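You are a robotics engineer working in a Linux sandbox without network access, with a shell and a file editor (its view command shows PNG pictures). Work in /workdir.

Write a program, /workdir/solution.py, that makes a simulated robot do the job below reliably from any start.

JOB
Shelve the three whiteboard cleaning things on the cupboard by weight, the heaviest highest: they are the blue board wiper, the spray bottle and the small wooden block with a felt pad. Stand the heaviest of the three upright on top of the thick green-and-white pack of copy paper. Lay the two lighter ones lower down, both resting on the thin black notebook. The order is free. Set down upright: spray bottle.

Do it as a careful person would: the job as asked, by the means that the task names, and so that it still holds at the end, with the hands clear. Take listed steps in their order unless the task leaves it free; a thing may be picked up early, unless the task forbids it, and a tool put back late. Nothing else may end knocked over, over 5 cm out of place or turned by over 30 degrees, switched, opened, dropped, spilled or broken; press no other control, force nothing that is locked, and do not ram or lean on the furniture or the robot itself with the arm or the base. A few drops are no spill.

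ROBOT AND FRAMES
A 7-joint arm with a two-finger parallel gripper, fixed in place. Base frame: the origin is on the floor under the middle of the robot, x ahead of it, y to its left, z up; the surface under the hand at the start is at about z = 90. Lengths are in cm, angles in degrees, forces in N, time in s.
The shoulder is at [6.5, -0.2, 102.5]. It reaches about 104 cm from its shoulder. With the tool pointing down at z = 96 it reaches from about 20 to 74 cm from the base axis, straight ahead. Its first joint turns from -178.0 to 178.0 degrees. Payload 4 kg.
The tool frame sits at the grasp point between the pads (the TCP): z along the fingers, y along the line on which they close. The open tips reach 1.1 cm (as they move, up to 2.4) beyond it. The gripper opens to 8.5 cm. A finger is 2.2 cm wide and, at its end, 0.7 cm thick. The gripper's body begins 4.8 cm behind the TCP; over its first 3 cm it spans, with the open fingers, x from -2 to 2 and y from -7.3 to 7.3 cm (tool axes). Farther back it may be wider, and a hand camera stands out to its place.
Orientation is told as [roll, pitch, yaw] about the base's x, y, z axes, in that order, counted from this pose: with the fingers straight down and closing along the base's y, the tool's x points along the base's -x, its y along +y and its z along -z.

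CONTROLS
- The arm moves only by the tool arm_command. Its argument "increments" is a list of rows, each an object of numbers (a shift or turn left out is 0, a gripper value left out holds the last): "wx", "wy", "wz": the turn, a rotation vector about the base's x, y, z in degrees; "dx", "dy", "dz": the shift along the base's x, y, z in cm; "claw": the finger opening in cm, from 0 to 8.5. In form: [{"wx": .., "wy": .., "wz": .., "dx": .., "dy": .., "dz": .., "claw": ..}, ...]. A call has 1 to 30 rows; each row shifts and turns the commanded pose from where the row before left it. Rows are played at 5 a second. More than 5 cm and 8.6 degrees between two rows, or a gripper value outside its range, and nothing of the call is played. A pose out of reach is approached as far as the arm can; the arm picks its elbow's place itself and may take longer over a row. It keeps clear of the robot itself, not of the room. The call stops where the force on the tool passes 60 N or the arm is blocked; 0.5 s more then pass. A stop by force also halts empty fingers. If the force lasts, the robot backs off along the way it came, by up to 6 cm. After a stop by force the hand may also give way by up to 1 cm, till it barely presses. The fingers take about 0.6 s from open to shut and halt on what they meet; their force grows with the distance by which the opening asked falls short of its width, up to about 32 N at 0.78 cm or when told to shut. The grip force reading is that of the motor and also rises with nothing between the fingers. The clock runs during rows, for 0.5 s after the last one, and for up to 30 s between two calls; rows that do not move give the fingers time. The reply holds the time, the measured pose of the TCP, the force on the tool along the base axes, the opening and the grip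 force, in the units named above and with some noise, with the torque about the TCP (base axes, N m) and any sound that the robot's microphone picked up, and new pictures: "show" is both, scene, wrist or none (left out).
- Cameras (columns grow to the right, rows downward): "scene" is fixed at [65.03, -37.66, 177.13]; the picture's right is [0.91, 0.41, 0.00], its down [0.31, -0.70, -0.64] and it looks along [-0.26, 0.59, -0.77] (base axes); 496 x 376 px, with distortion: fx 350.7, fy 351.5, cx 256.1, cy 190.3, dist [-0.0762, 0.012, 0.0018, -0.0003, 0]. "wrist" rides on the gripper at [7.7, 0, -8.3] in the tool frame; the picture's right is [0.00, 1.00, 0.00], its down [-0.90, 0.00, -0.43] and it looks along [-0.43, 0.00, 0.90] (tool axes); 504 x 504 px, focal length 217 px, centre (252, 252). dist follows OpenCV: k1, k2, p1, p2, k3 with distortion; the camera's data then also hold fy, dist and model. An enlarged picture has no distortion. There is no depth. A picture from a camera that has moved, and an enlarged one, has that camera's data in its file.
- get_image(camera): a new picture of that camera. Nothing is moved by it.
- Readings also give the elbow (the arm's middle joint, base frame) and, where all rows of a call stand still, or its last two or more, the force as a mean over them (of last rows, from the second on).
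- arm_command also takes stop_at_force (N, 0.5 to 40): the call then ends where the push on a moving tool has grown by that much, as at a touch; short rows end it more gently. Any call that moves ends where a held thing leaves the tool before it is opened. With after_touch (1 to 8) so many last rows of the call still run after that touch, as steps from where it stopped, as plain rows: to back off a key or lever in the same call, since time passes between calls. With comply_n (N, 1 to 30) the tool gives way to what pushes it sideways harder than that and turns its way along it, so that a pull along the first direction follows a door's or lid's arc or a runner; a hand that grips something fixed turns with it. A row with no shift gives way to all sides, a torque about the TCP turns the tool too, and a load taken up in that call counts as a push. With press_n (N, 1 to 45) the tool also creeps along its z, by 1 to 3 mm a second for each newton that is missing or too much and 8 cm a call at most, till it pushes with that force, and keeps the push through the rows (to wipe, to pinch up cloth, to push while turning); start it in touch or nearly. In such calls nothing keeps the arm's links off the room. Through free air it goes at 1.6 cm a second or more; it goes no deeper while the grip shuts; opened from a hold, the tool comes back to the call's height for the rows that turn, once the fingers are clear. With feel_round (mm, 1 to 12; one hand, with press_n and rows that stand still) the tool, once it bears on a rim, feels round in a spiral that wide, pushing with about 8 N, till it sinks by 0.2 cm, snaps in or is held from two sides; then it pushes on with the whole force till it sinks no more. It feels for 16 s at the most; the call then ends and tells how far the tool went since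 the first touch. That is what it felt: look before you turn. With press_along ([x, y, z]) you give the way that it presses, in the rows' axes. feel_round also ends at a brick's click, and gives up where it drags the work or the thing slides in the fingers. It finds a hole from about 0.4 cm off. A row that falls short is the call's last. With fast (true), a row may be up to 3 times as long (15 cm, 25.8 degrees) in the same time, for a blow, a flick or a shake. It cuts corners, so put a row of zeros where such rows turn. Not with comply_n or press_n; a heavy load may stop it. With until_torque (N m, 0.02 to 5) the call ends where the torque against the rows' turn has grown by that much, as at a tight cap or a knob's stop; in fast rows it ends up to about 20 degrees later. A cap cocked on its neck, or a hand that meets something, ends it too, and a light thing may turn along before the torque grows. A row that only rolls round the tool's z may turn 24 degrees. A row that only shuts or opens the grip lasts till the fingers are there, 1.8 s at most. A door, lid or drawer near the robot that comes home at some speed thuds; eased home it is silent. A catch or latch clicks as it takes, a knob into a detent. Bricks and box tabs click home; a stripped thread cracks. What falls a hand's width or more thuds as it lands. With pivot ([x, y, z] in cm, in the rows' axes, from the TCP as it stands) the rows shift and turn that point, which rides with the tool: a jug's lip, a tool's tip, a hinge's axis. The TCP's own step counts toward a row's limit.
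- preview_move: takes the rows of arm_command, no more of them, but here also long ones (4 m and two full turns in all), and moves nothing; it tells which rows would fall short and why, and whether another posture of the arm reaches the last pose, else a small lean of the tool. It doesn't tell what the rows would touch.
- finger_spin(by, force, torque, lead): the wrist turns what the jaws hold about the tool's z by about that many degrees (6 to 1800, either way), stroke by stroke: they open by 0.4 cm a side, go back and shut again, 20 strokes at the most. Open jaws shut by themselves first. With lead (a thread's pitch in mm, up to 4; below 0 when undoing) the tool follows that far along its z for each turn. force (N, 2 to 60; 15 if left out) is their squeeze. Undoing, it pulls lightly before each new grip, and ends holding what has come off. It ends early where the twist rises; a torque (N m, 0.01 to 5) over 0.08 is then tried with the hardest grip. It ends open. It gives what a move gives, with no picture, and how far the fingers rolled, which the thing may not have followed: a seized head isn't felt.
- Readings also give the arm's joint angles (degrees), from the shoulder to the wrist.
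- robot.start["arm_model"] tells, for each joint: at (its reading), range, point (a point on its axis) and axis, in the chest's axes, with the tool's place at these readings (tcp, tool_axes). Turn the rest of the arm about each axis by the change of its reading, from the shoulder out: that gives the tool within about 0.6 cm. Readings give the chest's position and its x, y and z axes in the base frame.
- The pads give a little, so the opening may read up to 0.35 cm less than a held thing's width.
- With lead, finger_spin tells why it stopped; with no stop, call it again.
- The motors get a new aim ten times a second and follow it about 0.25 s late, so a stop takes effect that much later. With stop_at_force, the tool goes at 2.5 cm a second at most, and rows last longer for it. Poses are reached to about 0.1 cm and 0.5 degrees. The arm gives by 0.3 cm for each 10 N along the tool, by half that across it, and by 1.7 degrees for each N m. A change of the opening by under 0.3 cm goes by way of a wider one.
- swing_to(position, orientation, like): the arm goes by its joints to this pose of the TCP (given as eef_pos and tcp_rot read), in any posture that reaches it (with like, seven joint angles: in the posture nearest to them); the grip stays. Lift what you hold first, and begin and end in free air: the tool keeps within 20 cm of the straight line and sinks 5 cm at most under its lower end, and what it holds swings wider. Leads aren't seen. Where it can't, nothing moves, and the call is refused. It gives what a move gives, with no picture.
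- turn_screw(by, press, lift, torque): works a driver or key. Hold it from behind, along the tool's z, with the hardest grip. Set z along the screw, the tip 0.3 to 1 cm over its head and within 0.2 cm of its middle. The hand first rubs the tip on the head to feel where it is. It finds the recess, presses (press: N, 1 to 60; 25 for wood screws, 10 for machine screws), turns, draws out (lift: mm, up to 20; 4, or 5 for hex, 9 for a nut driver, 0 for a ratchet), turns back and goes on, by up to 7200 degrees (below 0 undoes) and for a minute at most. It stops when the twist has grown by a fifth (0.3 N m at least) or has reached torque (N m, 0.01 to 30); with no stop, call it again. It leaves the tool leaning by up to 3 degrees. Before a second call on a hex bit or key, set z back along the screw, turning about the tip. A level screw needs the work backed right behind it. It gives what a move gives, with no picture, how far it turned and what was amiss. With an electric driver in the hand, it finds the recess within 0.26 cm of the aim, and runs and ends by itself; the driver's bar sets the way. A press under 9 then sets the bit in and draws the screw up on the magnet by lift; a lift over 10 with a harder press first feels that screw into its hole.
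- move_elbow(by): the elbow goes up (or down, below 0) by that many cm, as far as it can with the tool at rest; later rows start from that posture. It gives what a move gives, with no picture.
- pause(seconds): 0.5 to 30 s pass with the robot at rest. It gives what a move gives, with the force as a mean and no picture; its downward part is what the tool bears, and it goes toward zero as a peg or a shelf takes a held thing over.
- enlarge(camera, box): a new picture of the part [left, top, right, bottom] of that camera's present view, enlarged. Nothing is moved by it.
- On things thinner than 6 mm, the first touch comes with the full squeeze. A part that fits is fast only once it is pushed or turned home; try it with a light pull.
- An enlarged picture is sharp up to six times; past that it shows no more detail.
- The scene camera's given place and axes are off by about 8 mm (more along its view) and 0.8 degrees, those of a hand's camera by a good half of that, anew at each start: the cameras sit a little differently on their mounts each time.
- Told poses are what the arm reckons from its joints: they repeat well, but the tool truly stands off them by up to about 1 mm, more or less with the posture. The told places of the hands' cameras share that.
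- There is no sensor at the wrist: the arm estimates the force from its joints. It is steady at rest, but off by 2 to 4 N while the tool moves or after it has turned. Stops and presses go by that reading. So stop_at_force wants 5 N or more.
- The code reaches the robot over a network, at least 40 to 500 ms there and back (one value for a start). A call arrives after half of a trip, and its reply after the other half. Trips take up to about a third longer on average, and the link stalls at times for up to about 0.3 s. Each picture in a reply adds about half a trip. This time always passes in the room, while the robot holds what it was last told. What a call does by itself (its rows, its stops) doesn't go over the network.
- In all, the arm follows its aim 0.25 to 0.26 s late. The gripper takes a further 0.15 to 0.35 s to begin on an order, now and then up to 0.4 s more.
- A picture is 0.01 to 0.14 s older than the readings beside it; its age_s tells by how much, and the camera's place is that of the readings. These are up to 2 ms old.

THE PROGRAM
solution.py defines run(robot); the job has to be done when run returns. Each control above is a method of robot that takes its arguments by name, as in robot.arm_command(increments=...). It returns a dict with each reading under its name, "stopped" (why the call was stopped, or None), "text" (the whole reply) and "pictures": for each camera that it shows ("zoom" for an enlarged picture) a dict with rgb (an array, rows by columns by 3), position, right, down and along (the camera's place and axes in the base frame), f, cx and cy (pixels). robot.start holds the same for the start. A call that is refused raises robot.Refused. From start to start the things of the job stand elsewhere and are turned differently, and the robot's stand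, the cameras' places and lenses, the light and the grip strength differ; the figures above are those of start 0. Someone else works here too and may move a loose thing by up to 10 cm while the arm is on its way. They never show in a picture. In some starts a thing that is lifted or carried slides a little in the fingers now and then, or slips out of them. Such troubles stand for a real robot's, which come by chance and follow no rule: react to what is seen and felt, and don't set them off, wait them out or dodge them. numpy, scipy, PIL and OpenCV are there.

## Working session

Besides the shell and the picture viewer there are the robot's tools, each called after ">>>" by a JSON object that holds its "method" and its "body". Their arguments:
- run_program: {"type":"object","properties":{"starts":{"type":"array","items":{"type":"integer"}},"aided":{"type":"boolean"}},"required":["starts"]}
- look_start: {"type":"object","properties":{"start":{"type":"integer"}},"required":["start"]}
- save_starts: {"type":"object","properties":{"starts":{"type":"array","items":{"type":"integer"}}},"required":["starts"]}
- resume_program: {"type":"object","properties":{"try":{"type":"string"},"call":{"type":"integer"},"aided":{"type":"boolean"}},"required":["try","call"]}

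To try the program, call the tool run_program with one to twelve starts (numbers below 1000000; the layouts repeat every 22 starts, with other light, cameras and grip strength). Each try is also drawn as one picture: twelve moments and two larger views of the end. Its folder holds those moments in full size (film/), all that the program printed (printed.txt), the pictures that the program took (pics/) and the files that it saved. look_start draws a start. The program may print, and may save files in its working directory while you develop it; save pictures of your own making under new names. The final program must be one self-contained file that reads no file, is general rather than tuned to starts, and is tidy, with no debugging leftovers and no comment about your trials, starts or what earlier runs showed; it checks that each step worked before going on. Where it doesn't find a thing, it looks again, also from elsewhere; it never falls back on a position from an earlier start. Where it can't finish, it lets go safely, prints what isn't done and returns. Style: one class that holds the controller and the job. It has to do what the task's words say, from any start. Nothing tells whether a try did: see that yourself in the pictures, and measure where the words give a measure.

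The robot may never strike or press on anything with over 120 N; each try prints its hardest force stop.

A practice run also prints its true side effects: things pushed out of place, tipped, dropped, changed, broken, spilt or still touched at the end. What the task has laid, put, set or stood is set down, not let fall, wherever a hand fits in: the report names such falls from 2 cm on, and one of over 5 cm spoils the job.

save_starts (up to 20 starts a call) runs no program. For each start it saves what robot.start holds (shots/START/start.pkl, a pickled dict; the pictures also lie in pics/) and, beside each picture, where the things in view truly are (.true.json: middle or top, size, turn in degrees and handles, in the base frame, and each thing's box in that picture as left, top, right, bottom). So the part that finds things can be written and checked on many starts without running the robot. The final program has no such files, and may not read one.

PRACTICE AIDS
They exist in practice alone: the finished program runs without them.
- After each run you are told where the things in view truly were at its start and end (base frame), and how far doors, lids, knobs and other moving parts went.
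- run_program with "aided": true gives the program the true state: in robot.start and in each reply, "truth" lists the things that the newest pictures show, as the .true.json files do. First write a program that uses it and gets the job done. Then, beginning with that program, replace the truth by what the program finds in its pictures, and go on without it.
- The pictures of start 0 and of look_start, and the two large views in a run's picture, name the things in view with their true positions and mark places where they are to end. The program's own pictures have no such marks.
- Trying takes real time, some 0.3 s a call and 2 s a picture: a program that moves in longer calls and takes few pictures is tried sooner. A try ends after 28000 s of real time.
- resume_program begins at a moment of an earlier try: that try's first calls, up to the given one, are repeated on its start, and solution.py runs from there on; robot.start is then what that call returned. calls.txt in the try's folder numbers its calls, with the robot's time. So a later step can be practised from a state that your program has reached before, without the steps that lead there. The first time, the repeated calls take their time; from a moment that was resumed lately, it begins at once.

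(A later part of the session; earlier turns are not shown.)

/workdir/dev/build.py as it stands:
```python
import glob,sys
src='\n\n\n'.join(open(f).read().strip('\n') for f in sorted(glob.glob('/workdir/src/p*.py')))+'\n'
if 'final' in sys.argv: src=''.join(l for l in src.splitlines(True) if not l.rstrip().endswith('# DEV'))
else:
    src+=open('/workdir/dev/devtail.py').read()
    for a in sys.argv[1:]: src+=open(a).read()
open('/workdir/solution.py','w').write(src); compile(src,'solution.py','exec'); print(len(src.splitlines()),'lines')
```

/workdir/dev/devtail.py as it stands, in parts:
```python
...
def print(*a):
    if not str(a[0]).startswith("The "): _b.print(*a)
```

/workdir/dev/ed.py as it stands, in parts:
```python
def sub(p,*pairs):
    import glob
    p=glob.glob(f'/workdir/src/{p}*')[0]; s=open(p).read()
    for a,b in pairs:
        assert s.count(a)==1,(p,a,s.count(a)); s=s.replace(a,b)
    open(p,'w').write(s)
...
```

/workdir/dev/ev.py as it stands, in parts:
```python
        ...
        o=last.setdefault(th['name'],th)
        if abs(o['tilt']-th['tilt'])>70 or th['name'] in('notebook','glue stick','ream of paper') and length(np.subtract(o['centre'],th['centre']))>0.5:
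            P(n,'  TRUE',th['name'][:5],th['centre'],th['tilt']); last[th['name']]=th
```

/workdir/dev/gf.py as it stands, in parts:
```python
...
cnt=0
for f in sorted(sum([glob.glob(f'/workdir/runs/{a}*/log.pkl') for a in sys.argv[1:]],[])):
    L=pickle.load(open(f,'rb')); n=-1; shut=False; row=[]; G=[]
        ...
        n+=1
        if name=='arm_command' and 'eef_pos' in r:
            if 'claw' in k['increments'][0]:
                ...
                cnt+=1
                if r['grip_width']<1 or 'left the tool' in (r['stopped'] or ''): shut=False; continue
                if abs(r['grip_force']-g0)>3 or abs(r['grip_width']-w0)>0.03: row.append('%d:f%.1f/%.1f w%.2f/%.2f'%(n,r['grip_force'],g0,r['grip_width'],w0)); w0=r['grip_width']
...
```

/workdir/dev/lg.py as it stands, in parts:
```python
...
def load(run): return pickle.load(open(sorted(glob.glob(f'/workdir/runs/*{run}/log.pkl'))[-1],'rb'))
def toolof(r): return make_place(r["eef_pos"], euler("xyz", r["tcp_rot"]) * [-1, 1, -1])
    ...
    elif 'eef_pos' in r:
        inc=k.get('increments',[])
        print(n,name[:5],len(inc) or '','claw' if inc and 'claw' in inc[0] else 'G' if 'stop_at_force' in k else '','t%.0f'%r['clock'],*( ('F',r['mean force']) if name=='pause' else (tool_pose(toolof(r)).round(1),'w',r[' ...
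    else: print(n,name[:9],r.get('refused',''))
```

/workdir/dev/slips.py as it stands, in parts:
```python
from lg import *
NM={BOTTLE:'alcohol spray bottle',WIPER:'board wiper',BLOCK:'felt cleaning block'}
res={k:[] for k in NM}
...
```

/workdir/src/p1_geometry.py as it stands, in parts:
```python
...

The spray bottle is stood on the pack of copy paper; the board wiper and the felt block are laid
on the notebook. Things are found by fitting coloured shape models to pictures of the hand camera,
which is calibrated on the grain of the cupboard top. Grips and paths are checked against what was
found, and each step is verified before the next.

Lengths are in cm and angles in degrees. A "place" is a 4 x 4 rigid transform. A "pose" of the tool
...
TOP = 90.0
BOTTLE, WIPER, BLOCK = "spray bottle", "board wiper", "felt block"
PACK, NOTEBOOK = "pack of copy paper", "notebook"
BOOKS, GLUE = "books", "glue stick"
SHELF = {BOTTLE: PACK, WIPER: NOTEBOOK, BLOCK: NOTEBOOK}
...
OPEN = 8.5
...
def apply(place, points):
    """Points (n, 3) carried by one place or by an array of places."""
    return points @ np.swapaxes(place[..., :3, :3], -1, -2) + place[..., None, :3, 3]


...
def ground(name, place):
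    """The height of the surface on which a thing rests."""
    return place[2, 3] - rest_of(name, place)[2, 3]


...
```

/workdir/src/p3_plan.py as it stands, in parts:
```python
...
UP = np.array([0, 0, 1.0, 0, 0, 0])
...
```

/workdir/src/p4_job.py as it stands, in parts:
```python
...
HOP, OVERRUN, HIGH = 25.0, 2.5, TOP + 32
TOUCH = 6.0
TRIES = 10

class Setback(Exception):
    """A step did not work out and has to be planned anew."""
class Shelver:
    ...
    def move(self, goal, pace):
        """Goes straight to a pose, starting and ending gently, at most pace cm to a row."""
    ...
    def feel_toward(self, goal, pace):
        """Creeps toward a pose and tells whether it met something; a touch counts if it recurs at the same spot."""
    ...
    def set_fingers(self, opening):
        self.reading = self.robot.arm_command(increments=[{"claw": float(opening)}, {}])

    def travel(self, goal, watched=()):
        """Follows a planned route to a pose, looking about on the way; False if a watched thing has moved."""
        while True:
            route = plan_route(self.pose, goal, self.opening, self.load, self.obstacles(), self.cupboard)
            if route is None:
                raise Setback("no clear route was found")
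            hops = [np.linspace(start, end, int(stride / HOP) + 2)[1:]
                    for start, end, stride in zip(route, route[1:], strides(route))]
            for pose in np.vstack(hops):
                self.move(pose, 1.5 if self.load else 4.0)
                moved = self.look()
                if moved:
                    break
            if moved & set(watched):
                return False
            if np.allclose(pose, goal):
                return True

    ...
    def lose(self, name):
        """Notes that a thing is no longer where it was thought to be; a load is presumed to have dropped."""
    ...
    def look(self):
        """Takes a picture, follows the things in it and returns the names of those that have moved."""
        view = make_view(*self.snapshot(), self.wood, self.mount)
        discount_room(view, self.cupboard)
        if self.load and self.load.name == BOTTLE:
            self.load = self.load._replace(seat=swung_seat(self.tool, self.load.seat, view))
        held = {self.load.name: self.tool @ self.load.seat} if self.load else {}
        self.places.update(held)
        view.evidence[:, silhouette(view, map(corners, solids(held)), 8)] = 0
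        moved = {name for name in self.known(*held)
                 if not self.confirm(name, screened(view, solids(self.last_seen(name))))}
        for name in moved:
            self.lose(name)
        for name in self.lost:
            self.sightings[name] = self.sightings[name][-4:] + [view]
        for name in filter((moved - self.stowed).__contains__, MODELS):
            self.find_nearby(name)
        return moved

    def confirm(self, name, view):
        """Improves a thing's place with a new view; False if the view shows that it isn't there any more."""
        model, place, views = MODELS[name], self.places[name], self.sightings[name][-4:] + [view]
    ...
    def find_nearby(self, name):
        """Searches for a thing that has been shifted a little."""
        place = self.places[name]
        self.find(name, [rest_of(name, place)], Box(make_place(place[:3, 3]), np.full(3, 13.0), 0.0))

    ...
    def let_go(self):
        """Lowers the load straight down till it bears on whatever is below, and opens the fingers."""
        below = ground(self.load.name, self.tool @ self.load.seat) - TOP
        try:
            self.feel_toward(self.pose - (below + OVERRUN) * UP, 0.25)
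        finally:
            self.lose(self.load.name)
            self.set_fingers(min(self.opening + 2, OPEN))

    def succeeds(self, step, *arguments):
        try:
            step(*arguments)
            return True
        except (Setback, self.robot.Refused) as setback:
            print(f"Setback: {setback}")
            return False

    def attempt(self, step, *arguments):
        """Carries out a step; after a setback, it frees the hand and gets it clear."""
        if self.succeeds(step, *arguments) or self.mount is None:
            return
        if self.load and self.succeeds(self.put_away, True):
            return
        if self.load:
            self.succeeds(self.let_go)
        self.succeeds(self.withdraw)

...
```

View /workdir/my/viz.png

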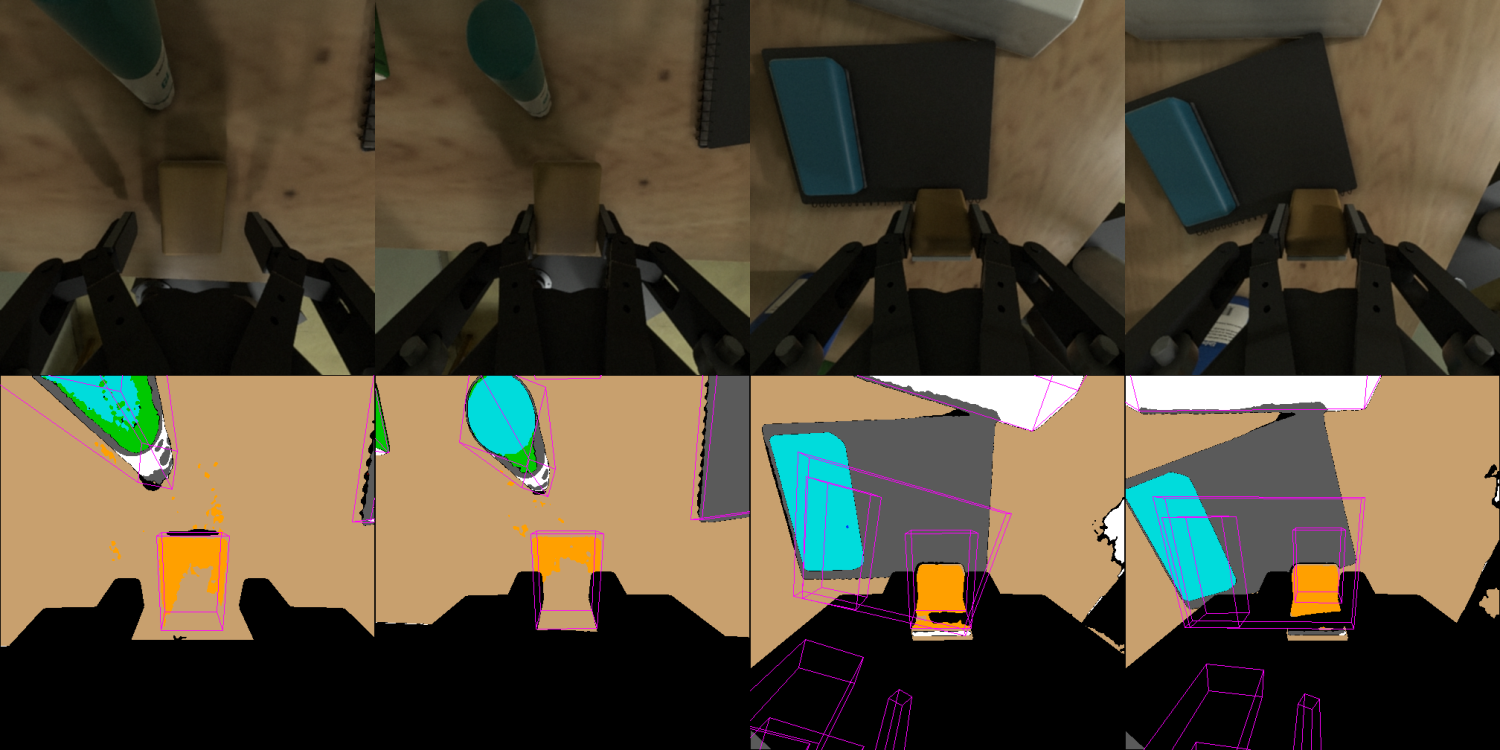

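```bash
cd /workdir/dev; cat > half.py <<'E'
from lg import *
N={'felt cleaning block':BLOCK,'board wiper':WIPER}
tot=0
for f in sorted(sum([glob.glob(f'/workdir/runs/{a}*/log.pkl') for a in sys.argv[1:]],[])):
    L=pickle.load(open(f,'rb')); n=-1; shut=False; row=[]; cur=None; T={}; first={}
    for name,k,r,t in L:
        if name=='trace':
            if k[0]=='grip': cur=k[1]
            continue
        n+=1
        if 'eef_pos' in r: R=r
        now={th['name']:th for th in r.get('truth',[])}
        for nm,th in now.items():
            if ('notebook' in nm or 'paper' in nm or 'glue' in nm or 'book' in nm) and 'centre' in th:
                if nm in first and np.linalg.norm(np.subtract(first[nm],th['centre']))>2: row.append('%d:%s moved %.1f'%(n,nm,np.linalg.norm(np.subtract(first[nm],th['centre']))))
                first[nm]=th['centre']
        T.update({N.get(k_):v for k_,v in now.items()})
        if name=='arm_command' and 'eef_pos' in r and 'claw' in k['increments'][0]:
            shut=k['increments'][0]['claw']==0 and r['grip_width']>1 and cur!=BOTTLE and T[cur]['tilt']<10
            if shut: tot+=1; s0=apply(np.linalg.inv(toolof(R)),np.array([T[cur]['centre']]))[0]; last=(0,0)
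            continue
        if shut and name=='arm_command' and 'eef_pos' in r:
            if r['grip_width']<1 or 'left the tool' in (r['stopped'] or ''): shut=False; continue
            th=[v for k_,v in now.items() if N.get(k_)==cur]
            if th:
                d=np.array(th[0]['centre'])-apply(toolof(R),s0[None])[0]
                if abs(th[0]['tilt']-last[0])>6 or abs(np.linalg.norm(d)-last[1])>0.4:
                    last=(th[0]['tilt'],np.linalg.norm(d)); row.append('%d:%s t%d dz%.1f w%.2f'%(n,cur[:4],th[0]['tilt'],d[2],r['grip_width']))
    if row: print(f.split('/')[3],*row)
print(tot)
E
ls /workdir/runs/*/log.pkl | wc -l; python3 half.py 01 02
```

```text
125
011_start1 7:book moved 3.7 9:book moved 3.7 24:book moved 7.4 38:book moved 7.4 100:book moved 3.7 102:book moved 3.7
011_start11 29:book moved 3.7 41:book moved 3.7 43:book moved 7.4 56:boar t10 dz-1.1 w5.20 61:boar t18 dz-1.5 w5.20 82:felt t1 dz-2.4 w3.69 91:book moved 7.4 100:book moved 7.4 123:book moved 7.4 128:book moved 7.4
011_start15 38:book moved 7.4 40:book moved 7.4 44:book moved 7.4 52:book moved 7.4 82:felt t2 dz-0.7 w4.67 84:book moved 3.7 89:book moved 3.7 96:book moved 7.4
011_start19 7:book moved 3.7 9:book moved 3.7 89:book moved 7.4 102:book moved 7.4
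011_start5 51:book moved 7.4 53:book moved 7.4 69:book moved 3.7 69:boar t7 dz-0.4 w5.21 71:book moved 3.7 77:book moved 7.4 82:book moved 3.7 84:book moved 3.7 101:boar t2 dz-0.6 w5.21 127:book moved 7.4 141:book moved 7.4
011_start62 9:book moved 7.4 83:book moved 3.7 91:book moved 3.7 93:book moved 7.4
011_start7 7:book moved 3.7 9:book moved 3.7 60:book moved 3.7 62:book moved 3.7 65:book moved 3.7 68:book moved 3.7
011_start8 3:book moved 7.4 7:book moved 7.4 36:book moved 7.4 38:book moved 7.4 42:book moved 7.4 54:book moved 7.4 60:boar t10 dz-0.1 w5.47 109:book moved 7.4
012_start12 3:book moved 7.4 7:book moved 7.4 14:book moved 3.7 20:book moved 3.7 33:book moved 7.4 35:book moved 7.4 40:book moved 7.4 87:book moved 7.4 117:book moved 7.4 124:book moved 7.4
012_start13 27:book moved 3.7 29:book moved 3.7 33:book moved 3.7 35:book moved 3.7 40:book moved 3.7 56:book moved 3.7
012_start3 7:book moved 3.7 37:book moved 7.4 39:book moved 7.4 42:book moved 3.7 44:book moved 3.7 49:book moved 7.4 57:book moved 3.7 65:book moved 3.5 67:book moved 7.1 100:book moved 3.7 102:book moved 3.7
012_start5 44:book moved 3.7 49:book moved 3.7 77:book moved 7.4 79:book moved 7.4
012_start8 3:book moved 7.4 7:book moved 7.4 31:book moved 7.4 38:book moved 7.4 70:book moved 7.4 86:book moved 7.4
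013_start10 7:book moved 3.7 9:book moved 3.7 38:book moved 7.4 40:book moved 7.4 84:book moved 3.7 98:book moved 3.7
013_start12 3:book moved 7.4 7:book moved 7.4 14:book moved 3.7 20:book moved 3.7 63:book moved 7.4 71:book moved 7.4 89:book moved 7.4 96:book moved 7.4 114:felt t2 dz-0.4 w4.69
013_start13 38:book moved 7.4 40:book moved 7.4 42:book moved 7.4 65:book moved 7.4 109:book moved 3.7 111:book moved 3.7
013_start14 99:book moved 7.4 108:book moved 7.4 124:book moved 3.7 129:book moved 3.7 131:book moved 7.4 136:book moved 7.4
013_start16 7:book moved 3.7 9:book moved 3.7 28:book moved 7.4 42:book moved 7.4 46:book moved 7.4 56:book moved 7.4 63:book moved 7.4 70:book moved 7.4 72:book moved 7.4 84:book moved 7.4
013_start17 3:book moved 7.4 7:book moved 7.4 94:book moved 7.4
013_start20 7:book moved 3.7 9:book moved 3.7 24:book moved 3.7 36:book moved 3.7 63:book moved 3.7 65:book moved 3.7 68:book moved 7.4 94:book moved 7.4 100:book moved 7.4 112:book moved 7.4 138:book moved 7.4 148:book moved 7.4 167:book moved 3.7 175:book moved 3.7 177:book moved 7.4 217:felt t2 dz-2.0 w4.68 228:book moved 7.4 233:book moved 3.7 235:book moved 3.7
013_start21 9:book moved 3.7 26:book moved 3.7 40:book moved 3.7 44:book moved 7.5 56:book moved 7.5 72:book moved 7.5 81:book moved 7.5 123:book moved 3.7 128:book moved 3.7
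013_start4 14:book moved 7.4 16:book moved 3.7 18:book moved 3.7 41:book moved 3.7 43:book moved 3.7 67:book moved 7.4 76:book moved 7.4 132:book moved 3.7 134:book moved 3.7 159:book moved 7.4 161:book moved 7.4 172:felt t0 dz-3.6 w3.59 181:book moved 7.4 190:book moved 7.4 211:book moved 3.7 213:book moved 3.7 227:book moved 3.7 230:book moved 3.7 243:book moved 7.4 251:book moved 7.4
013_start9 2:book moved 3.7 9:book moved 3.7 26:book moved 3.7 40:book moved 3.7
014_start47 61:book moved 7.4 68:book moved 7.4 96:book moved 3.7 113:book moved 3.7 149:book moved 7.4 154:book moved 7.4 175:book moved 3.7 177:book moved 3.7 189:book moved 3.7 191:book moved 3.7
014_start49 84:book moved 7.4 102:book moved 7.4
014_start50 40:book moved 7.4 42:book moved 7.4 44:book moved 7.4 67:book moved 7.4 71:book moved 3.7 76:book moved 3.7 79:book moved 7.4 109:book moved 7.4
014_start51 7:book moved 3.7 9:book moved 3.7 60:book moved 3.7 62:book moved 3.7 65:book moved 3.7 68:book moved 3.7 86:book moved 3.7 89:book moved 3.7
014_start59 32:book moved 7.4 39:book moved 7.4 47:book moved 3.7 54:book moved 3.7 74:boar t1 dz-0.8 w5.21 104:book moved 7.4 111:book moved 7.4 119:book moved 3.7 128:book moved 3.7 130:book moved 7.4 143:book moved 3.7 145:book moved 3.7 180:book moved 7.4 198:book moved 7.4 207:book moved 7.4 214:book moved 7.4
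014_start64 7:book moved 7.4 9:book moved 7.4 44:book moved 7.4 58:book moved 7.4 74:book moved 7.4 88:book moved 7.4 90:boar t6 dz-0.5 w5.19 123:book moved 7.4 128:book moved 3.7 130:book moved 3.7
014_start65 7:book moved 3.7 9:book moved 3.7 42:book moved 7.4 48:book moved 7.4 49:book moved 7.4 51:book moved 7.4 87:book moved 3.7 87:felt t3 dz-0.5 w4.67 89:book moved 3.7 103:book moved 7.4
014_start69 7:book moved 3.7 9:book moved 3.7 77:book moved 7.4 84:book moved 7.4 96:book moved 7.4 99:book moved 3.7 101:book moved 3.7 106:book moved 7.4 113:book moved 3.7 119:book moved 3.7 130:book moved 3.7 139:book moved 3.7
014_start71 64:book moved 7.4 73:book moved 7.4 94:book moved 7.4 99:book moved 7.4 142:book moved 3.7 142:felt t0 dz-0.9 w4.67 144:book moved 3.7 156:book moved 7.4
014_start72 40:book moved 7.4 42:book moved 7.4 46:book moved 7.4 67:book moved 7.4 73:book moved 7.4 81:book moved 7.4
014_start73 7:book moved 3.7 9:book moved 3.7 69:book moved 7.4 74:book moved 3.7 77:book moved 3.7 95:book moved 3.7 98:book moved 3.7
014_start81 28:book moved 3.7 42:book moved 3.7 46:book moved 7.4 54:book moved 7.4 66:book moved 7.4 73:book moved 7.4 106:book moved 7.4 108:book moved 7.4 152:book moved 3.7 159:book moved 3.7 185:book moved 7.4
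015_start22 7:book moved 3.7 9:book moved 3.7 30:book moved 7.4 37:book moved 7.4 76:book moved 7.4 90:book moved 7.4 94:book moved 7.4 109:book moved 7.4 114:book moved 3.7 119:book moved 3.7 123:book moved 7.4 132:book moved 7.4 144:boar t1 dz-0.5 w5.20 180:book moved 7.4 187:book moved 7.4 208:book moved 7.4 213:book moved 7.4
015_start26 14:book moved 3.7 18:book moved 3.7 75:felt t1 dz-1.3 w4.68 88:book moved 7.4
015_start28 42:book moved 3.7 44:book moved 3.7 46:book moved 7.4 58:book moved 7.4 64:book moved 3.7 69:book moved 3.7 72:book moved 7.4 85:felt t7 dz-2.1 w4.68 100:book moved 3.7
015_start29 2:book moved 3.7 9:book moved 3.7 58:book moved 3.7 60:book moved 3.7 63:book moved 3.7 66:book moved 3.7 82:book moved 3.7 96:book moved 3.7
015_start33 34:book moved 7.5 43:book moved 7.5 66:book moved 7.5 78:book moved 3.8 80:book moved 3.7 93:boar t1 dz-1.0 w5.20 117:book moved 7.5 125:book moved 3.8 128:book moved 3.8 141:book moved 7.5 159:book moved 3.7 164:book moved 3.8 166:book moved 7.5 194:book moved 7.5
015_start39 3:book moved 7.4 7:book moved 7.4 94:book moved 7.4
015_start41 2:book moved 3.7 9:book moved 3.7 56:boar t2 dz-0.8 w5.20 82:book moved 3.7 94:book moved 3.7 113:felt t1 dz-1.1 w7.20 118:book moved 7.4 127:book moved 7.4
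015_start47 7:book moved 3.7 9:book moved 3.7 58:boar t0 dz-0.9 w5.20 78:book moved 3.7 78:felt t12 dz-1.4 w4.72 80:book moved 3.7 85:book moved 3.7 87:book moved 3.7 92:book moved 7.4
015_start49 85:book moved 7.4 103:book moved 7.4
015_start59 8:book moved 3.7 9:book moved 3.7 34:book moved 7.4 41:book moved 7.4 74:book moved 7.4 88:book moved 7.4 92:book moved 7.4 100:book moved 7.4 143:book moved 7.4 149:book moved 7.4
015_start71 82:felt t3 dz-1.0 w4.67 85:book moved 7.4 103:book moved 7.4
016_start1 2:book moved 3.7 9:book moved 3.7 66:book moved 3.7 69:book moved 3.7 78:book moved 7.4 108:book moved 3.7 115:book moved 3.7 141:book moved 3.7 144:book moved 3.7 165:book moved 7.4
016_start12 3:book moved 7.4 7:book moved 7.4 14:book moved 3.7 20:book moved 3.7 25:book moved 3.7 27:book moved 3.7 28:book moved 7.4 34:book moved 7.4 41:book moved 7.4 71:book moved 3.7 90:book moved 3.7
016_start13 30:book moved 7.4 34:book moved 3.7 36:book moved 3.7 41:book moved 3.7 57:book moved 3.7
016_start14 32:book moved 7.4 41:book moved 7.4 67:book moved 3.7 69:book moved 3.7 91:book moved 3.7 112:book moved 3.7
016_start16 7:book moved 3.7 9:book moved 3.7 34:book moved 7.4 41:book moved 7.4 72:book moved 3.7 93:book moved 3.7
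016_start2 2:book moved 3.7 9:book moved 3.7 41:book moved 3.7 43:book moved 3.7 73:book moved 7.4 91:book moved 7.4
016_start20 2:book moved 7.4 7:book moved 3.7 9:book moved 3.7 56:book moved 3.7 63:book moved 3.7 90:book moved 7.4 92:book moved 7.4
016_start21 9:book moved 3.7 26:book moved 7.5 30:book moved 7.5
016_start8 3:book moved 7.4 7:book moved 3.7 9:book moved 3.7 32:book moved 7.4 39:book moved 7.4
016_start9 2:book moved 7.4 7:book moved 3.7 9:book moved 3.7 27:book moved 3.7 32:book moved 3.7 45:book moved 3.7 47:book moved 3.7 68:book moved 3.7 78:book moved 3.7 88:book moved 7.4 97:book moved 3.7 99:book moved 3.7
018_start14 30:book moved 7.4 39:book moved 7.4 63:book moved 3.7 65:book moved 3.7 89:book moved 7.4 91:book moved 7.4 104:book moved 3.7 120:book moved 3.7 122:book moved 7.4
018_start21 9:book moved 3.7 26:book moved 7.5 30:book moved 7.5 42:book moved 7.5 44:book moved 7.5 64:book moved 3.7 71:book moved 3.7 96:book moved 7.5 105:book moved 7.5 128:book moved 7.5 130:book moved 7.5 175:book moved 7.5 184:book moved 7.5 198:book moved 7.5 202:book moved 7.5 228:book moved 3.7 231:book moved 3.8 255:book moved 7.5
018_start23 2:book moved 3.7 9:book moved 3.7 41:book moved 7.4 56:book moved 3.7 63:book moved 3.7 88:book moved 7.4 93:book moved 3.7 97:book moved 3.7 111:book moved 3.7 119:book moved 3.7 121:book moved 7.4 134:book moved 3.7 136:book moved 3.7 142:book moved 7.4 149:book moved 7.4 157:book moved 3.7
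018_start24 2:book moved 3.7 9:book moved 3.7 27:book moved 7.4 32:book moved 7.4 43:book moved 7.4 67:book moved 3.7 71:book moved 3.7
018_start30 3:book moved 7.4 7:book moved 7.4 28:book moved 3.7 30:book moved 3.7 32:book moved 7.4 39:book moved 7.4 53:book moved 7.4 58:book moved 7.4 96:book moved 3.7 114:book moved 3.7
018_start34 12:book moved 3.7 18:book moved 3.7 32:book moved 7.4 34:book moved 7.4 41:book moved 7.4 57:book moved 3.7 65:book moved 3.7 84:book moved 7.4
018_start35 36:book moved 7.4 45:book moved 7.4 73:book moved 3.7 93:book moved 3.7
018_start38 9:book moved 3.7 31:book moved 7.4 33:book moved 7.4 37:book moved 7.4 44:book moved 7.4 58:book moved 7.4 62:book moved 7.4 70:book moved 3.7 77:book moved 3.7 85:book moved 3.7 97:book moved 3.7 99:book moved 7.4 112:book moved 3.7 118:book moved 3.7 122:book moved 7.4 137:book moved 3.7 149:book moved 3.7 155:book moved 7.4 162:book moved 7.4 168:book moved 3.7 176:book moved 3.7 180:book moved 7.4 188:book moved 3.7 197:book moved 3.7 199:book moved 3.7 215:book moved 3.7 217:book moved 7.4
018_start40 3:book moved 7.4 7:book moved 7.4 29:book moved 7.4 31:book moved 3.7 33:book moved 3.7 39:book moved 7.4 46:book moved 7.4 67:book moved 3.7 70:book moved 3.7 100:book moved 7.4
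018_start9 2:book moved 7.4 7:book moved 3.7 9:book moved 3.7 27:book moved 3.7 30:book moved 3.7 41:book moved 7.4 43:book moved 3.7 45:book moved 3.7 67:book moved 3.7 70:book moved 3.7 71:book moved 3.7 89:book moved 3.7
019_start21 9:book moved 3.7 31:book moved 7.5 40:book moved 7.5
019_start23 2:book moved 3.7 9:book moved 3.7 39:book moved 7.4 56:book moved 3.7 60:book moved 3.7
019_start24 2:book moved 3.7 9:book moved 3.7 27:book moved 3.7 28:book moved 3.7 32:book moved 7.4 43:book moved 3.7 47:book moved 3.7 66:book moved 3.7 70:book moved 3.7
019_start34 12:book moved 3.7 18:book moved 3.7 25:book moved 7.4 37:book moved 7.4 47:book moved 7.4 49:book moved 7.4 53:book moved 3.7 70:book moved 3.7 97:book moved 7.4
019_start38 9:book moved 3.7 31:book moved 7.4 37:book moved 7.4 44:book moved 3.7 56:book moved 3.7 76:book moved 7.4
019_start40 3:book moved 7.4 7:book moved 7.4 30:book moved 3.7 32:book moved 3.7 38:book moved 7.4 45:book moved 7.4 59:book moved 3.7 63:book moved 3.7 92:book moved 7.4
020_start110 9:book moved 3.7 49:book moved 7.4 71:book moved 7.4 73:boar t1 dz-0.4 w5.20 100:book moved 3.7 100:felt t1 dz-0.6 w4.68 112:book moved 3.7 114:book moved 7.4
020_start111 2:book moved 3.7 7:book moved 3.7 9:book moved 3.7
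020_start112 2:book moved 3.7 9:book moved 3.7 39:book moved 7.4 41:book moved 7.4 91:book moved 3.7 98:book moved 3.7
020_start113 54:boar t0 dz-1.6 w5.25 66:book moved 7.4 73:book moved 7.4 107:book moved 7.4 121:book moved 7.4
020_start114 7:book moved 7.4 14:book moved 3.7 18:book moved 3.7 54:boar t1 dz-0.5 w5.21 64:book moved 7.4 73:book moved 7.4 127:book moved 7.4 132:book moved 7.4
020_start116 2:book moved 3.7 9:book moved 3.7 56:book moved 7.4 69:book moved 7.4 75:book moved 3.7 80:book moved 3.7 83:book moved 7.4
020_start121 37:book moved 7.5 39:book moved 7.5 86:felt t2 dz-1.7 w7.20 103:book moved 7.5
020_start125 9:book moved 7.4 48:book moved 7.4 56:book moved 7.4 88:book moved 3.7 93:book moved 3.7 100:book moved 7.4
020_start138 33:book moved 10.3 34:book moved 6.5 43:book moved 6.5 46:book moved 6.4 76:book moved 6.4 118:book moved 6.4 147:book moved 13.0 149:book moved 13.0 175:book moved 6.4 175:felt t12 dz-0.2 w4.91 184:book moved 7.1
020_start147 2:book moved 3.7 9:book moved 3.7 88:book moved 3.7 100:book moved 3.7 102:book moved 7.4
022_start138 79:book moved 7.4 90:boar t2 dz-0.5 w5.21 92:book moved 7.4 92:boar t4 dz-1.1 w5.21 96:book moved 3.7 104:book moved 3.7
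022_start59 65:book moved 3.7 67:book moved 3.7 71:book moved 7.4 79:book moved 7.4 83:book moved 7.4 85:book moved 7.4 92:book moved 7.4 99:book moved 7.4 112:book moved 7.4 125:book moved 7.4 158:book moved 3.7 168:book moved 3.7
023_start110 9:book moved 3.7 46:book moved 7.4 48:book moved 7.4 50:book moved 7.4 60:book moved 7.4 74:boar t0 dz-0.6 w5.20 109:book moved 7.4 116:book moved 7.4 171:book moved 3.7 173:book moved 3.7
024_start225 86:book moved 7.4 104:book moved 7.4
024_start226 7:book moved 3.7 9:book moved 3.7 51:book moved 3.7 53:book moved 3.7 109:book moved 7.4 123:book moved 7.4 125:boar t1 dz-0.6 w5.21 127:book moved 3.7 132:book moved 3.7 135:book moved 7.4 157:book moved 7.4 162:book moved 3.7 164:book moved 3.7
024_start227 2:book moved 7.4 7:book moved 3.7 9:book moved 3.7 26:book moved 3.7 40:book moved 3.7 60:book moved 3.7 63:book moved 3.7 78:book moved 7.4 80:book moved 7.4 92:boar t7 dz0.0 w5.28 96:book moved 3.7 104:book moved 3.7 124:book moved 3.7 127:felt t0 dz-0.5 w4.69 136:book moved 3.7
024_start228 2:book moved 7.4 3:book moved 7.4 7:book moved 7.4 46:book moved 7.4 60:book moved 7.4 64:boar t10 dz-0.1 w5.49 102:book moved 7.4
024_start229 2:book moved 3.7 9:book moved 3.7 28:book moved 3.7 42:book moved 3.7 68:book moved 3.7 73:book moved 3.7 101:book moved 7.4 103:book moved 7.4 126:book moved 3.7 128:book moved 3.7 156:book moved 3.7
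024_start230 2:book moved 3.7 7:book moved 3.7 9:book moved 3.7 40:book moved 7.4 42:book moved 7.4 96:felt t0 dz-0.6 w4.67 103:book moved 3.7 112:book moved 3.7
024_start232 14:book moved 3.7 21:book moved 3.7 26:book moved 3.7 42:book moved 3.7 62:book moved 7.4 67:book moved 3.7 70:book moved 3.7 88:book moved 3.7 100:book moved 3.7 102:book moved 7.4
024_start233 40:book moved 7.4 42:book moved 7.4 44:book moved 7.4 58:book moved 7.4 58:boar t1 dz-0.5 w5.21 68:book moved 3.7 75:book moved 3.7 151:book moved 3.7 153:book moved 3.7 187:book moved 3.7 189:book moved 3.7
024_start234 100:book moved 7.4
024_start235 7:book moved 3.7 9:book moved 3.7 54:book moved 7.4 64:book moved 7.4 97:book moved 7.4 107:book moved 7.4 125:boar t1 dz-0.5 w5.21 153:book moved 3.7 163:book moved 3.7
024_start236 7:book moved 3.7 9:book moved 3.7 47:book moved 7.4 51:book moved 7.4 54:book moved 7.4 71:book moved 7.4 76:book moved 7.4 83:book moved 7.4 85:book moved 7.4 99:book moved 7.4 117:book moved 7.4 128:book moved 7.4 137:book moved 3.7 140:book moved 3.7 164:book moved 3.7 169:book moved 3.7 193:book moved 7.4 200:book moved 7.4 223:book moved 7.4 228:book moved 7.4
024_start237 3:book moved 7.4 7:book moved 3.7 9:book moved 3.7 72:boar t6 dz-0.4 w5.20 108:book moved 7.4
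025_start225 19:book moved 7.4 33:book moved 7.4 59:felt t44 dz-0.1 w4.96 61:felt t56 dz-0.1 w4.96 62:felt t67 dz-0.1 w4.96 64:felt t90 dz0.1 w4.96 102:book moved 7.4 111:book moved 7.4 181:book moved 3.7 183:book moved 3.7 199:book moved 7.4
025_start234 28:boar t23 dz0.1 w5.51 29:boar t45 dz0.0 w5.51 31:boar t68 dz0.1 w5.51 32:boar t90 dz0.0 w5.51 67:book moved 7.4 72:book moved 7.4 82:book moved 7.4 91:book moved 7.4 117:book moved 3.7 120:book moved 3.7 163:notebook moved 5.1 163:felt t77 dz-1.7 w4.68 202:book moved 3.7 204:boar t8 dz0.0 w5.43 212:book moved 3.7 227:book moved 3.7 232:book moved 3.7 237:book moved 7.4 251:book moved 3.7 253:book moved 3.7 263:book moved 3.7 265:book moved 3.7 268:book moved 3.7 282:book moved 3.7 294:book moved 7.4 324:book moved 3.7 327:book moved 3.7 341:book moved 3.7 361:boar t1 dz-0.4 w5.20 370:book moved 3.7 375:book moved 7.4 398:book moved 7.4 403:book moved 3.7 406:book moved 3.7 422:book moved 3.7 423:book moved 3.7 425:book moved 3.7 428:book moved 3.7 436:book moved 7.4 443:book moved 7.4 457:book moved 7.4 471:book moved 7.4 479:book moved 7.4
177
```

```bash
cd /workdir/dev; cat > fa.py <<'E'
from lg import *
for f in sorted(sum([glob.glob(f'/workdir/runs/{a}*/log.pkl') for a in sys.argv[1:]],[])):
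    L=pickle.load(open(f,'rb')); n=-1; row=[]
    for name,k,r,t in L:
        if name!='trace': n+=1; continue
        if k[0]=='find' and n>10 and k[1] in (NOTEBOOK,PACK,BOOKS,GLUE): row.append('%d:%s%s'%(n,k[1][:4],'' if k[2] is not None else '?'))
    if row: print(f.split('/')[3],*row[:12])
E
python3 fa.py 014 015 02
```

```text
014_start47 59:book
014_start51 94:book
014_start69 75:book
014_start73 103:book
015_start33 79:pack? 115:pack
020_start116 16:book
020_start138 16:book 35:book? 44:book? 91:book? 190:book?
022_start138 16:book
024_start226 16:book
025_start234 171:note
```

```bash
cd /workdir/dev; cp -r ../src ../src_bak025; cat ed.py; cat > e30.py <<'E'
from ed import *
sub('p4',
("""TOUCH = 6.0
""","""TOUCH, SLACK = 6.0, 8.0
"""),
("""            for pose in np.vstack(hops):
                self.move(pose, 1.5 if self.load else 4.0)
""","""            for pose in np.vstack(hops):
                self.check_grip()
                self.move(pose, 1.5 if self.load else 4.0)
"""),
("""    def travel(self, goal, watched=()):
""","""    def check_grip(self):
        \"\"\"A slab in a grip that has gone slack may swing down and drag on things, so it is put down at once.\"\"\"
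        if self.load and self.load.name != BOTTLE and self.reading["grip_force"] < SLACK:
            self.let_go()
            raise Setback("the grip went slack")

    def travel(self, goal, watched=()):
"""),
("""            self.find_nearby(name)
        return moved
""","""            self.find_nearby(name)
        # One view is enough to keep clear of a shelf that has moved, but not to set things on it.
        self.lost |= moved & set(SHELF.values())
        return moved
"""),
("""        below = ground(self.load.name, self.tool @ self.load.seat) - TOP
        try:
            self.feel_toward(self.pose - (below + OVERRUN) * UP, 0.25)
        finally:
            self.lose(self.load.name)
            self.set_fingers(min(self.opening + 2, OPEN))
""","""        load = self.load
        below = ground(load.name, self.tool @ load.seat) - TOP
        self.succeeds(self.feel_toward, self.pose - (below + OVERRUN) * UP, 0.25)
        if self.load:
            self.lose(load.name)
            self.set_fingers(load.opening)
"""),
("""        if self.load:
            self.succeeds(self.let_go)
""","""        if self.load:
            self.let_go()
"""))
sub('p1',("""The spray bottle is stood on the pack of copy paper; the board wiper and the felt block are laid
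on the notebook. Things are found by fitting coloured shape models to pictures of the hand camera,
which is calibrated on the grain of the cupboard top. Grips and paths are checked against what was
found, and each step is verified before the next.
""","""The spray bottle, the heaviest, is stood on the pack of copy paper; the board wiper and the felt
block are laid on the notebook. Things are found by fitting coloured shape models to pictures of the
hand camera, which is calibrated on the grain of the cupboard top. Grips and paths are checked
against what was found, and each step is verified before the next.
"""))
E
python3 e30.py; python3 build.py; python3 lint.py
```

```text
def sub(p,*pairs):
    import glob
    p=glob.glob(f'/workdir/src/{p}*')[0]; s=open(p).read()
    for a,b in pairs:
        assert s.count(a)==1,(p,a,s.count(a)); s=s.replace(a,b)
    open(p,'w').write(s)
def between(p,a,b,new):
    import glob
    p=glob.glob(f'/workdir/src/{p}*')[0]; s=open(p).read(); assert s.count(a)==1,(a,s.count(a))
    i=s.index(a); j=s.index(b,i+1) if b else len(s); open(p,'w').write(s[:i]+new+s[j:])
1446 lines
unused run
```

>>> {"method": "run_program", "body": {"starts": [226,240,241,242,243,244], "aided": true}}

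```text
start 226: the program ran to its end; ended at 331 s after 159 calls; force stops 0; side effects: none; picture: runs/026_start226/film.png
truly, at the start (base frame, cm): alcohol spray bottle middle [55.5, 21.7, 101.2], turned 0.0 degrees; ream of paper middle [42.6, -36.6, 92.6], turned -13.0 degrees; felt cleaning block middle [39.7, 23.3, 91.2], turned 35.0 degrees; notebook middle [40.7, -5.7, 90.6], turned 36.0 degrees; board wiper middle [36.8, 36.1, 91.3], turned 28.0 degrees; glue stick middle [45.3, 13.0, 94.8], turned 0.0 degrees; alcohol spray bottle trigger middle [52.4, 21.7, 108.0], turned to -0.0 degrees (shut 0.0, open 20.0); book middle [54.3, 27.6, 101.7], turned -90.0 degrees
truly, at the end (base frame, cm): alcohol spray bottle middle [41.9, -36.1, 106.4], turned -74.0 degrees; ream of paper middle [42.6, -36.6, 92.6], turned -13.0 degrees; felt cleaning block middle [42.4, -9.3, 92.5], turned -54.0 degrees; notebook middle [40.7, -5.7, 90.6], turned 35.0 degrees; board wiper middle [38.4, -0.4, 92.6], turned 37.0 degrees; book middle [54.3, 27.6, 101.7], turned -90.0 degrees; book middle [54.3, 31.3, 101.7], turned -90.0 degrees; glue stick middle [45.3, 13.0, 94.8], turned 0.0 degrees; book middle [54.3, 35.0, 101.7], turned -90.0 degrees
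truly, parts that move: alcohol spray bottle trigger turns from 0 (shut) to 20 (open) degrees: -0 at the start, -0 to -0 on the way, -0 at the end
Setback: the board wiper is no longer where it was

start 240: the program ran to its end; ended at 349 s after 193 calls; force stops 0; side effects: none; picture: runs/026_start240/film.png
truly, at the start (base frame, cm): alcohol spray bottle middle [32.4, 57.6, 101.2], turned 89.0 degrees; ream of paper middle [69.3, 19.5, 92.6], turned -156.0 degrees; felt cleaning block middle [16.7, 44.4, 91.2], turned 90.0 degrees; notebook middle [38.0, 39.5, 90.6], turned 135.0 degrees; board wiper middle [0.7, 65.5, 91.3], turned -46.0 degrees; alcohol spray bottle trigger middle [32.3, 54.5, 108.0], turned to -0.0 degrees (shut 0.0, open 20.0); glue stick middle [26.4, 51.8, 94.8], turned 45.0 degrees; book middle [22.4, 68.5, 101.7], turned -45.0 degrees; book middle [19.8, 71.1, 101.7], turned -45.0 degrees; book middle [17.2, 73.7, 101.7], turned -45.0 degrees
truly, at the end (base frame, cm): alcohol spray bottle middle [69.6, 19.5, 106.4], turned 39.0 degrees; ream of paper middle [69.3, 19.5, 92.6], turned -156.0 degrees; felt cleaning block middle [41.8, 41.5, 92.5], turned 48.0 degrees; notebook middle [38.0, 39.5, 90.6], turned 135.0 degrees; board wiper middle [33.9, 36.5, 92.6], turned -44.0 degrees; alcohol spray bottle trigger middle [67.2, 17.6, 113.2], turned to -0.0 degrees (shut 0.0, open 20.0)
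truly, parts that move: alcohol spray bottle trigger turns from 0 (shut) to 20 (open) degrees: -0 at the start, -0 to -0 on the way, -0 at the end
Setback: the spray bottle slipped out of the fingers
Setback: the board wiper slipped out of the fingers
Setback: the felt block slipped out of the fingers

start 241: the program ran to its end; ended at 261 s after 134 calls; force stops 0; side effects: none; picture: runs/026_start241/film.png
truly, at the start (base frame, cm): alcohol spray bottle middle [22.3, 52.9, 101.2], turned -56.0 degrees; ream of paper middle [61.9, 14.6, 92.6], turned -44.0 degrees; felt cleaning block middle [12.7, 35.8, 91.2], turned 128.0 degrees; notebook middle [33.7, 29.6, 90.6], turned -33.0 degrees; board wiper middle [-0.3, 52.0, 91.3], turned -163.0 degrees; alcohol spray bottle trigger middle [20.6, 55.4, 108.0], turned to -0.0 degrees (shut 0.0, open 20.0); glue stick middle [19.3, 44.8, 94.8], turned 45.0 degrees; book middle [15.4, 61.4, 101.7], turned -45.0 degrees; book middle [12.7, 64.1, 101.7], turned -45.0 degrees; book middle [10.1, 66.7, 101.7], turned -45.0 degrees
truly, at the end (base frame, cm): alcohol spray bottle middle [63.0, 14.9, 106.4], turned -148.0 degrees; ream of paper middle [61.9, 14.6, 92.6], turned -44.0 degrees; felt cleaning block middle [30.1, 25.0, 92.5], turned 147.0 degrees; notebook middle [33.7, 29.6, 90.6], turned -33.0 degrees; board wiper middle [36.7, 34.0, 92.6], turned 147.0 degrees; glue stick middle [19.3, 44.8, 94.8], turned 45.0 degrees; book middle [15.4, 61.4, 101.7], turned -45.0 degrees; book middle [12.7, 64.1, 101.7], turned -45.0 degrees; book middle [10.1, 66.7, 101.7], turned -45.0 degrees
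truly, parts that move: alcohol spray bottle trigger turns from 0 (shut) to 20 (open) degrees: -0 at the start, -0 to -0 on the way, -0 at the end
Setback: the board wiper slipped out of the fingers

start 242: the program ran to its end; ended at 324 s after 158 calls; force stops 0; side effects: none; picture: runs/026_start242/film.png
truly, at the start (base frame, cm): alcohol spray bottle middle [23.2, 49.9, 101.2], turned -138.0 degrees; ream of paper middle [68.8, 12.4, 92.6], turned -44.0 degrees; felt cleaning block middle [20.7, 33.4, 91.2], turned 139.0 degrees; notebook middle [44.6, 35.3, 90.6], turned 166.0 degrees; board wiper middle [3.5, 54.2, 91.3], turned 158.0 degrees
truly, at the end (base frame, cm): alcohol spray bottle middle [65.9, 15.7, 106.4], turned -178.0 degrees; ream of paper middle [68.8, 12.4, 92.6], turned -44.0 degrees; felt cleaning block middle [42.0, 29.7, 92.5], turned 165.0 degrees; notebook middle [44.7, 35.0, 90.6], turned 166.0 degrees; board wiper middle [45.4, 40.2, 92.6], turned 165.0 degrees; book middle [22.4, 61.4, 101.7], turned -45.0 degrees; glue stick middle [26.4, 44.8, 94.8], turned 45.0 degrees; book middle [19.8, 64.1, 101.7], turned -45.0 degrees; book middle [17.2, 66.7, 101.7], turned -45.0 degrees
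truly, parts that move: alcohol spray bottle trigger turns from 0 (shut) to 20 (open) degrees: -0 at the start, -0 to -0 on the way, -0 at the end
Setback: the spray bottle slipped out of the fingers
Setback: the felt block is no longer where it was

start 243: the program ran to its end; ended at 366 s after 174 calls; force stops 0; side effects: none; picture: runs/026_start243/film.png
truly, at the start (base frame, cm): alcohol spray bottle middle [39.5, 54.9, 101.2], turned -107.0 degrees; ream of paper middle [67.5, 22.7, 92.6], turned -32.0 degrees; felt cleaning block middle [20.1, 56.7, 91.2], turned -158.0 degrees; notebook middle [32.9, 34.3, 90.6], turned -27.0 degrees; board wiper middle [3.6, 51.4, 91.3], turned 161.0 degrees
truly, at the end (base frame, cm): alcohol spray bottle middle [66.4, 24.2, 106.4], turned -151.0 degrees; ream of paper middle [67.5, 22.7, 92.6], turned -32.0 degrees; felt cleaning block middle [34.8, 38.3, 92.5], turned -30.0 degrees; notebook middle [32.9, 34.3, 90.6], turned -27.0 degrees; board wiper middle [30.2, 30.4, 92.6], turned 152.0 degrees; alcohol spray bottle trigger middle [69.0, 25.7, 113.2], turned to -0.0 degrees (shut 0.0, open 20.0)
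truly, parts that move: alcohol spray bottle trigger turns from 0 (shut) to 20 (open) degrees: -0 at the start, -0 to -0 on the way, -0 at the end
Setback: the spray bottle slipped out of the fingers
Setback: the board wiper is no longer where it was
Setback: the board wiper slipped out of the fingers

start 244: the program ran to its end; ended at 208 s after 107 calls; force stops 0; side effects: none; picture: runs/026_start244/film.png
truly, at the start (base frame, cm): alcohol spray bottle middle [37.3, 61.7, 101.2], turned -173.0 degrees; ream of paper middle [57.3, 16.5, 92.6], turned 36.0 degrees; felt cleaning block middle [23.6, 55.8, 91.2], turned -45.0 degrees; notebook middle [41.1, 38.5, 90.6], turned -148.0 degrees; board wiper middle [7.6, 46.7, 91.3], turned -144.0 degrees; glue stick middle [22.9, 48.3, 94.8], turned 45.0 degrees
truly, at the end (base frame, cm): alcohol spray bottle middle [58.9, 15.3, 106.4], turned 142.0 degrees; ream of paper middle [57.3, 16.5, 92.6], turned 36.0 degrees; felt cleaning block middle [42.2, 34.2, 92.5], turned -57.0 degrees; notebook middle [41.1, 38.5, 90.6], turned -148.0 degrees; board wiper middle [38.3, 42.9, 92.6], turned -146.0 degrees; book middle [18.9, 65.0, 101.7], turned -45.0 degrees; glue stick middle [22.9, 48.3, 94.8], turned 45.0 degrees; book middle [16.3, 67.6, 101.7], turned -45.0 degrees; book middle [13.7, 70.2, 101.7], turned -45.0 degrees
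truly, parts that move: alcohol spray bottle trigger turns from 0 (shut) to 20 (open) degrees: -0 at the start, -0 to -0 on the way, -0 at the end
```

```bash
cd /workdir; python3 dev/build.py final; python3 dev/lint.py; grep -n -i "trace\|DEV\|truth\|open(\|pickle" solution.py; cp solution.py dev/final_v1.py
```

```text
1413 lines
unused run
```

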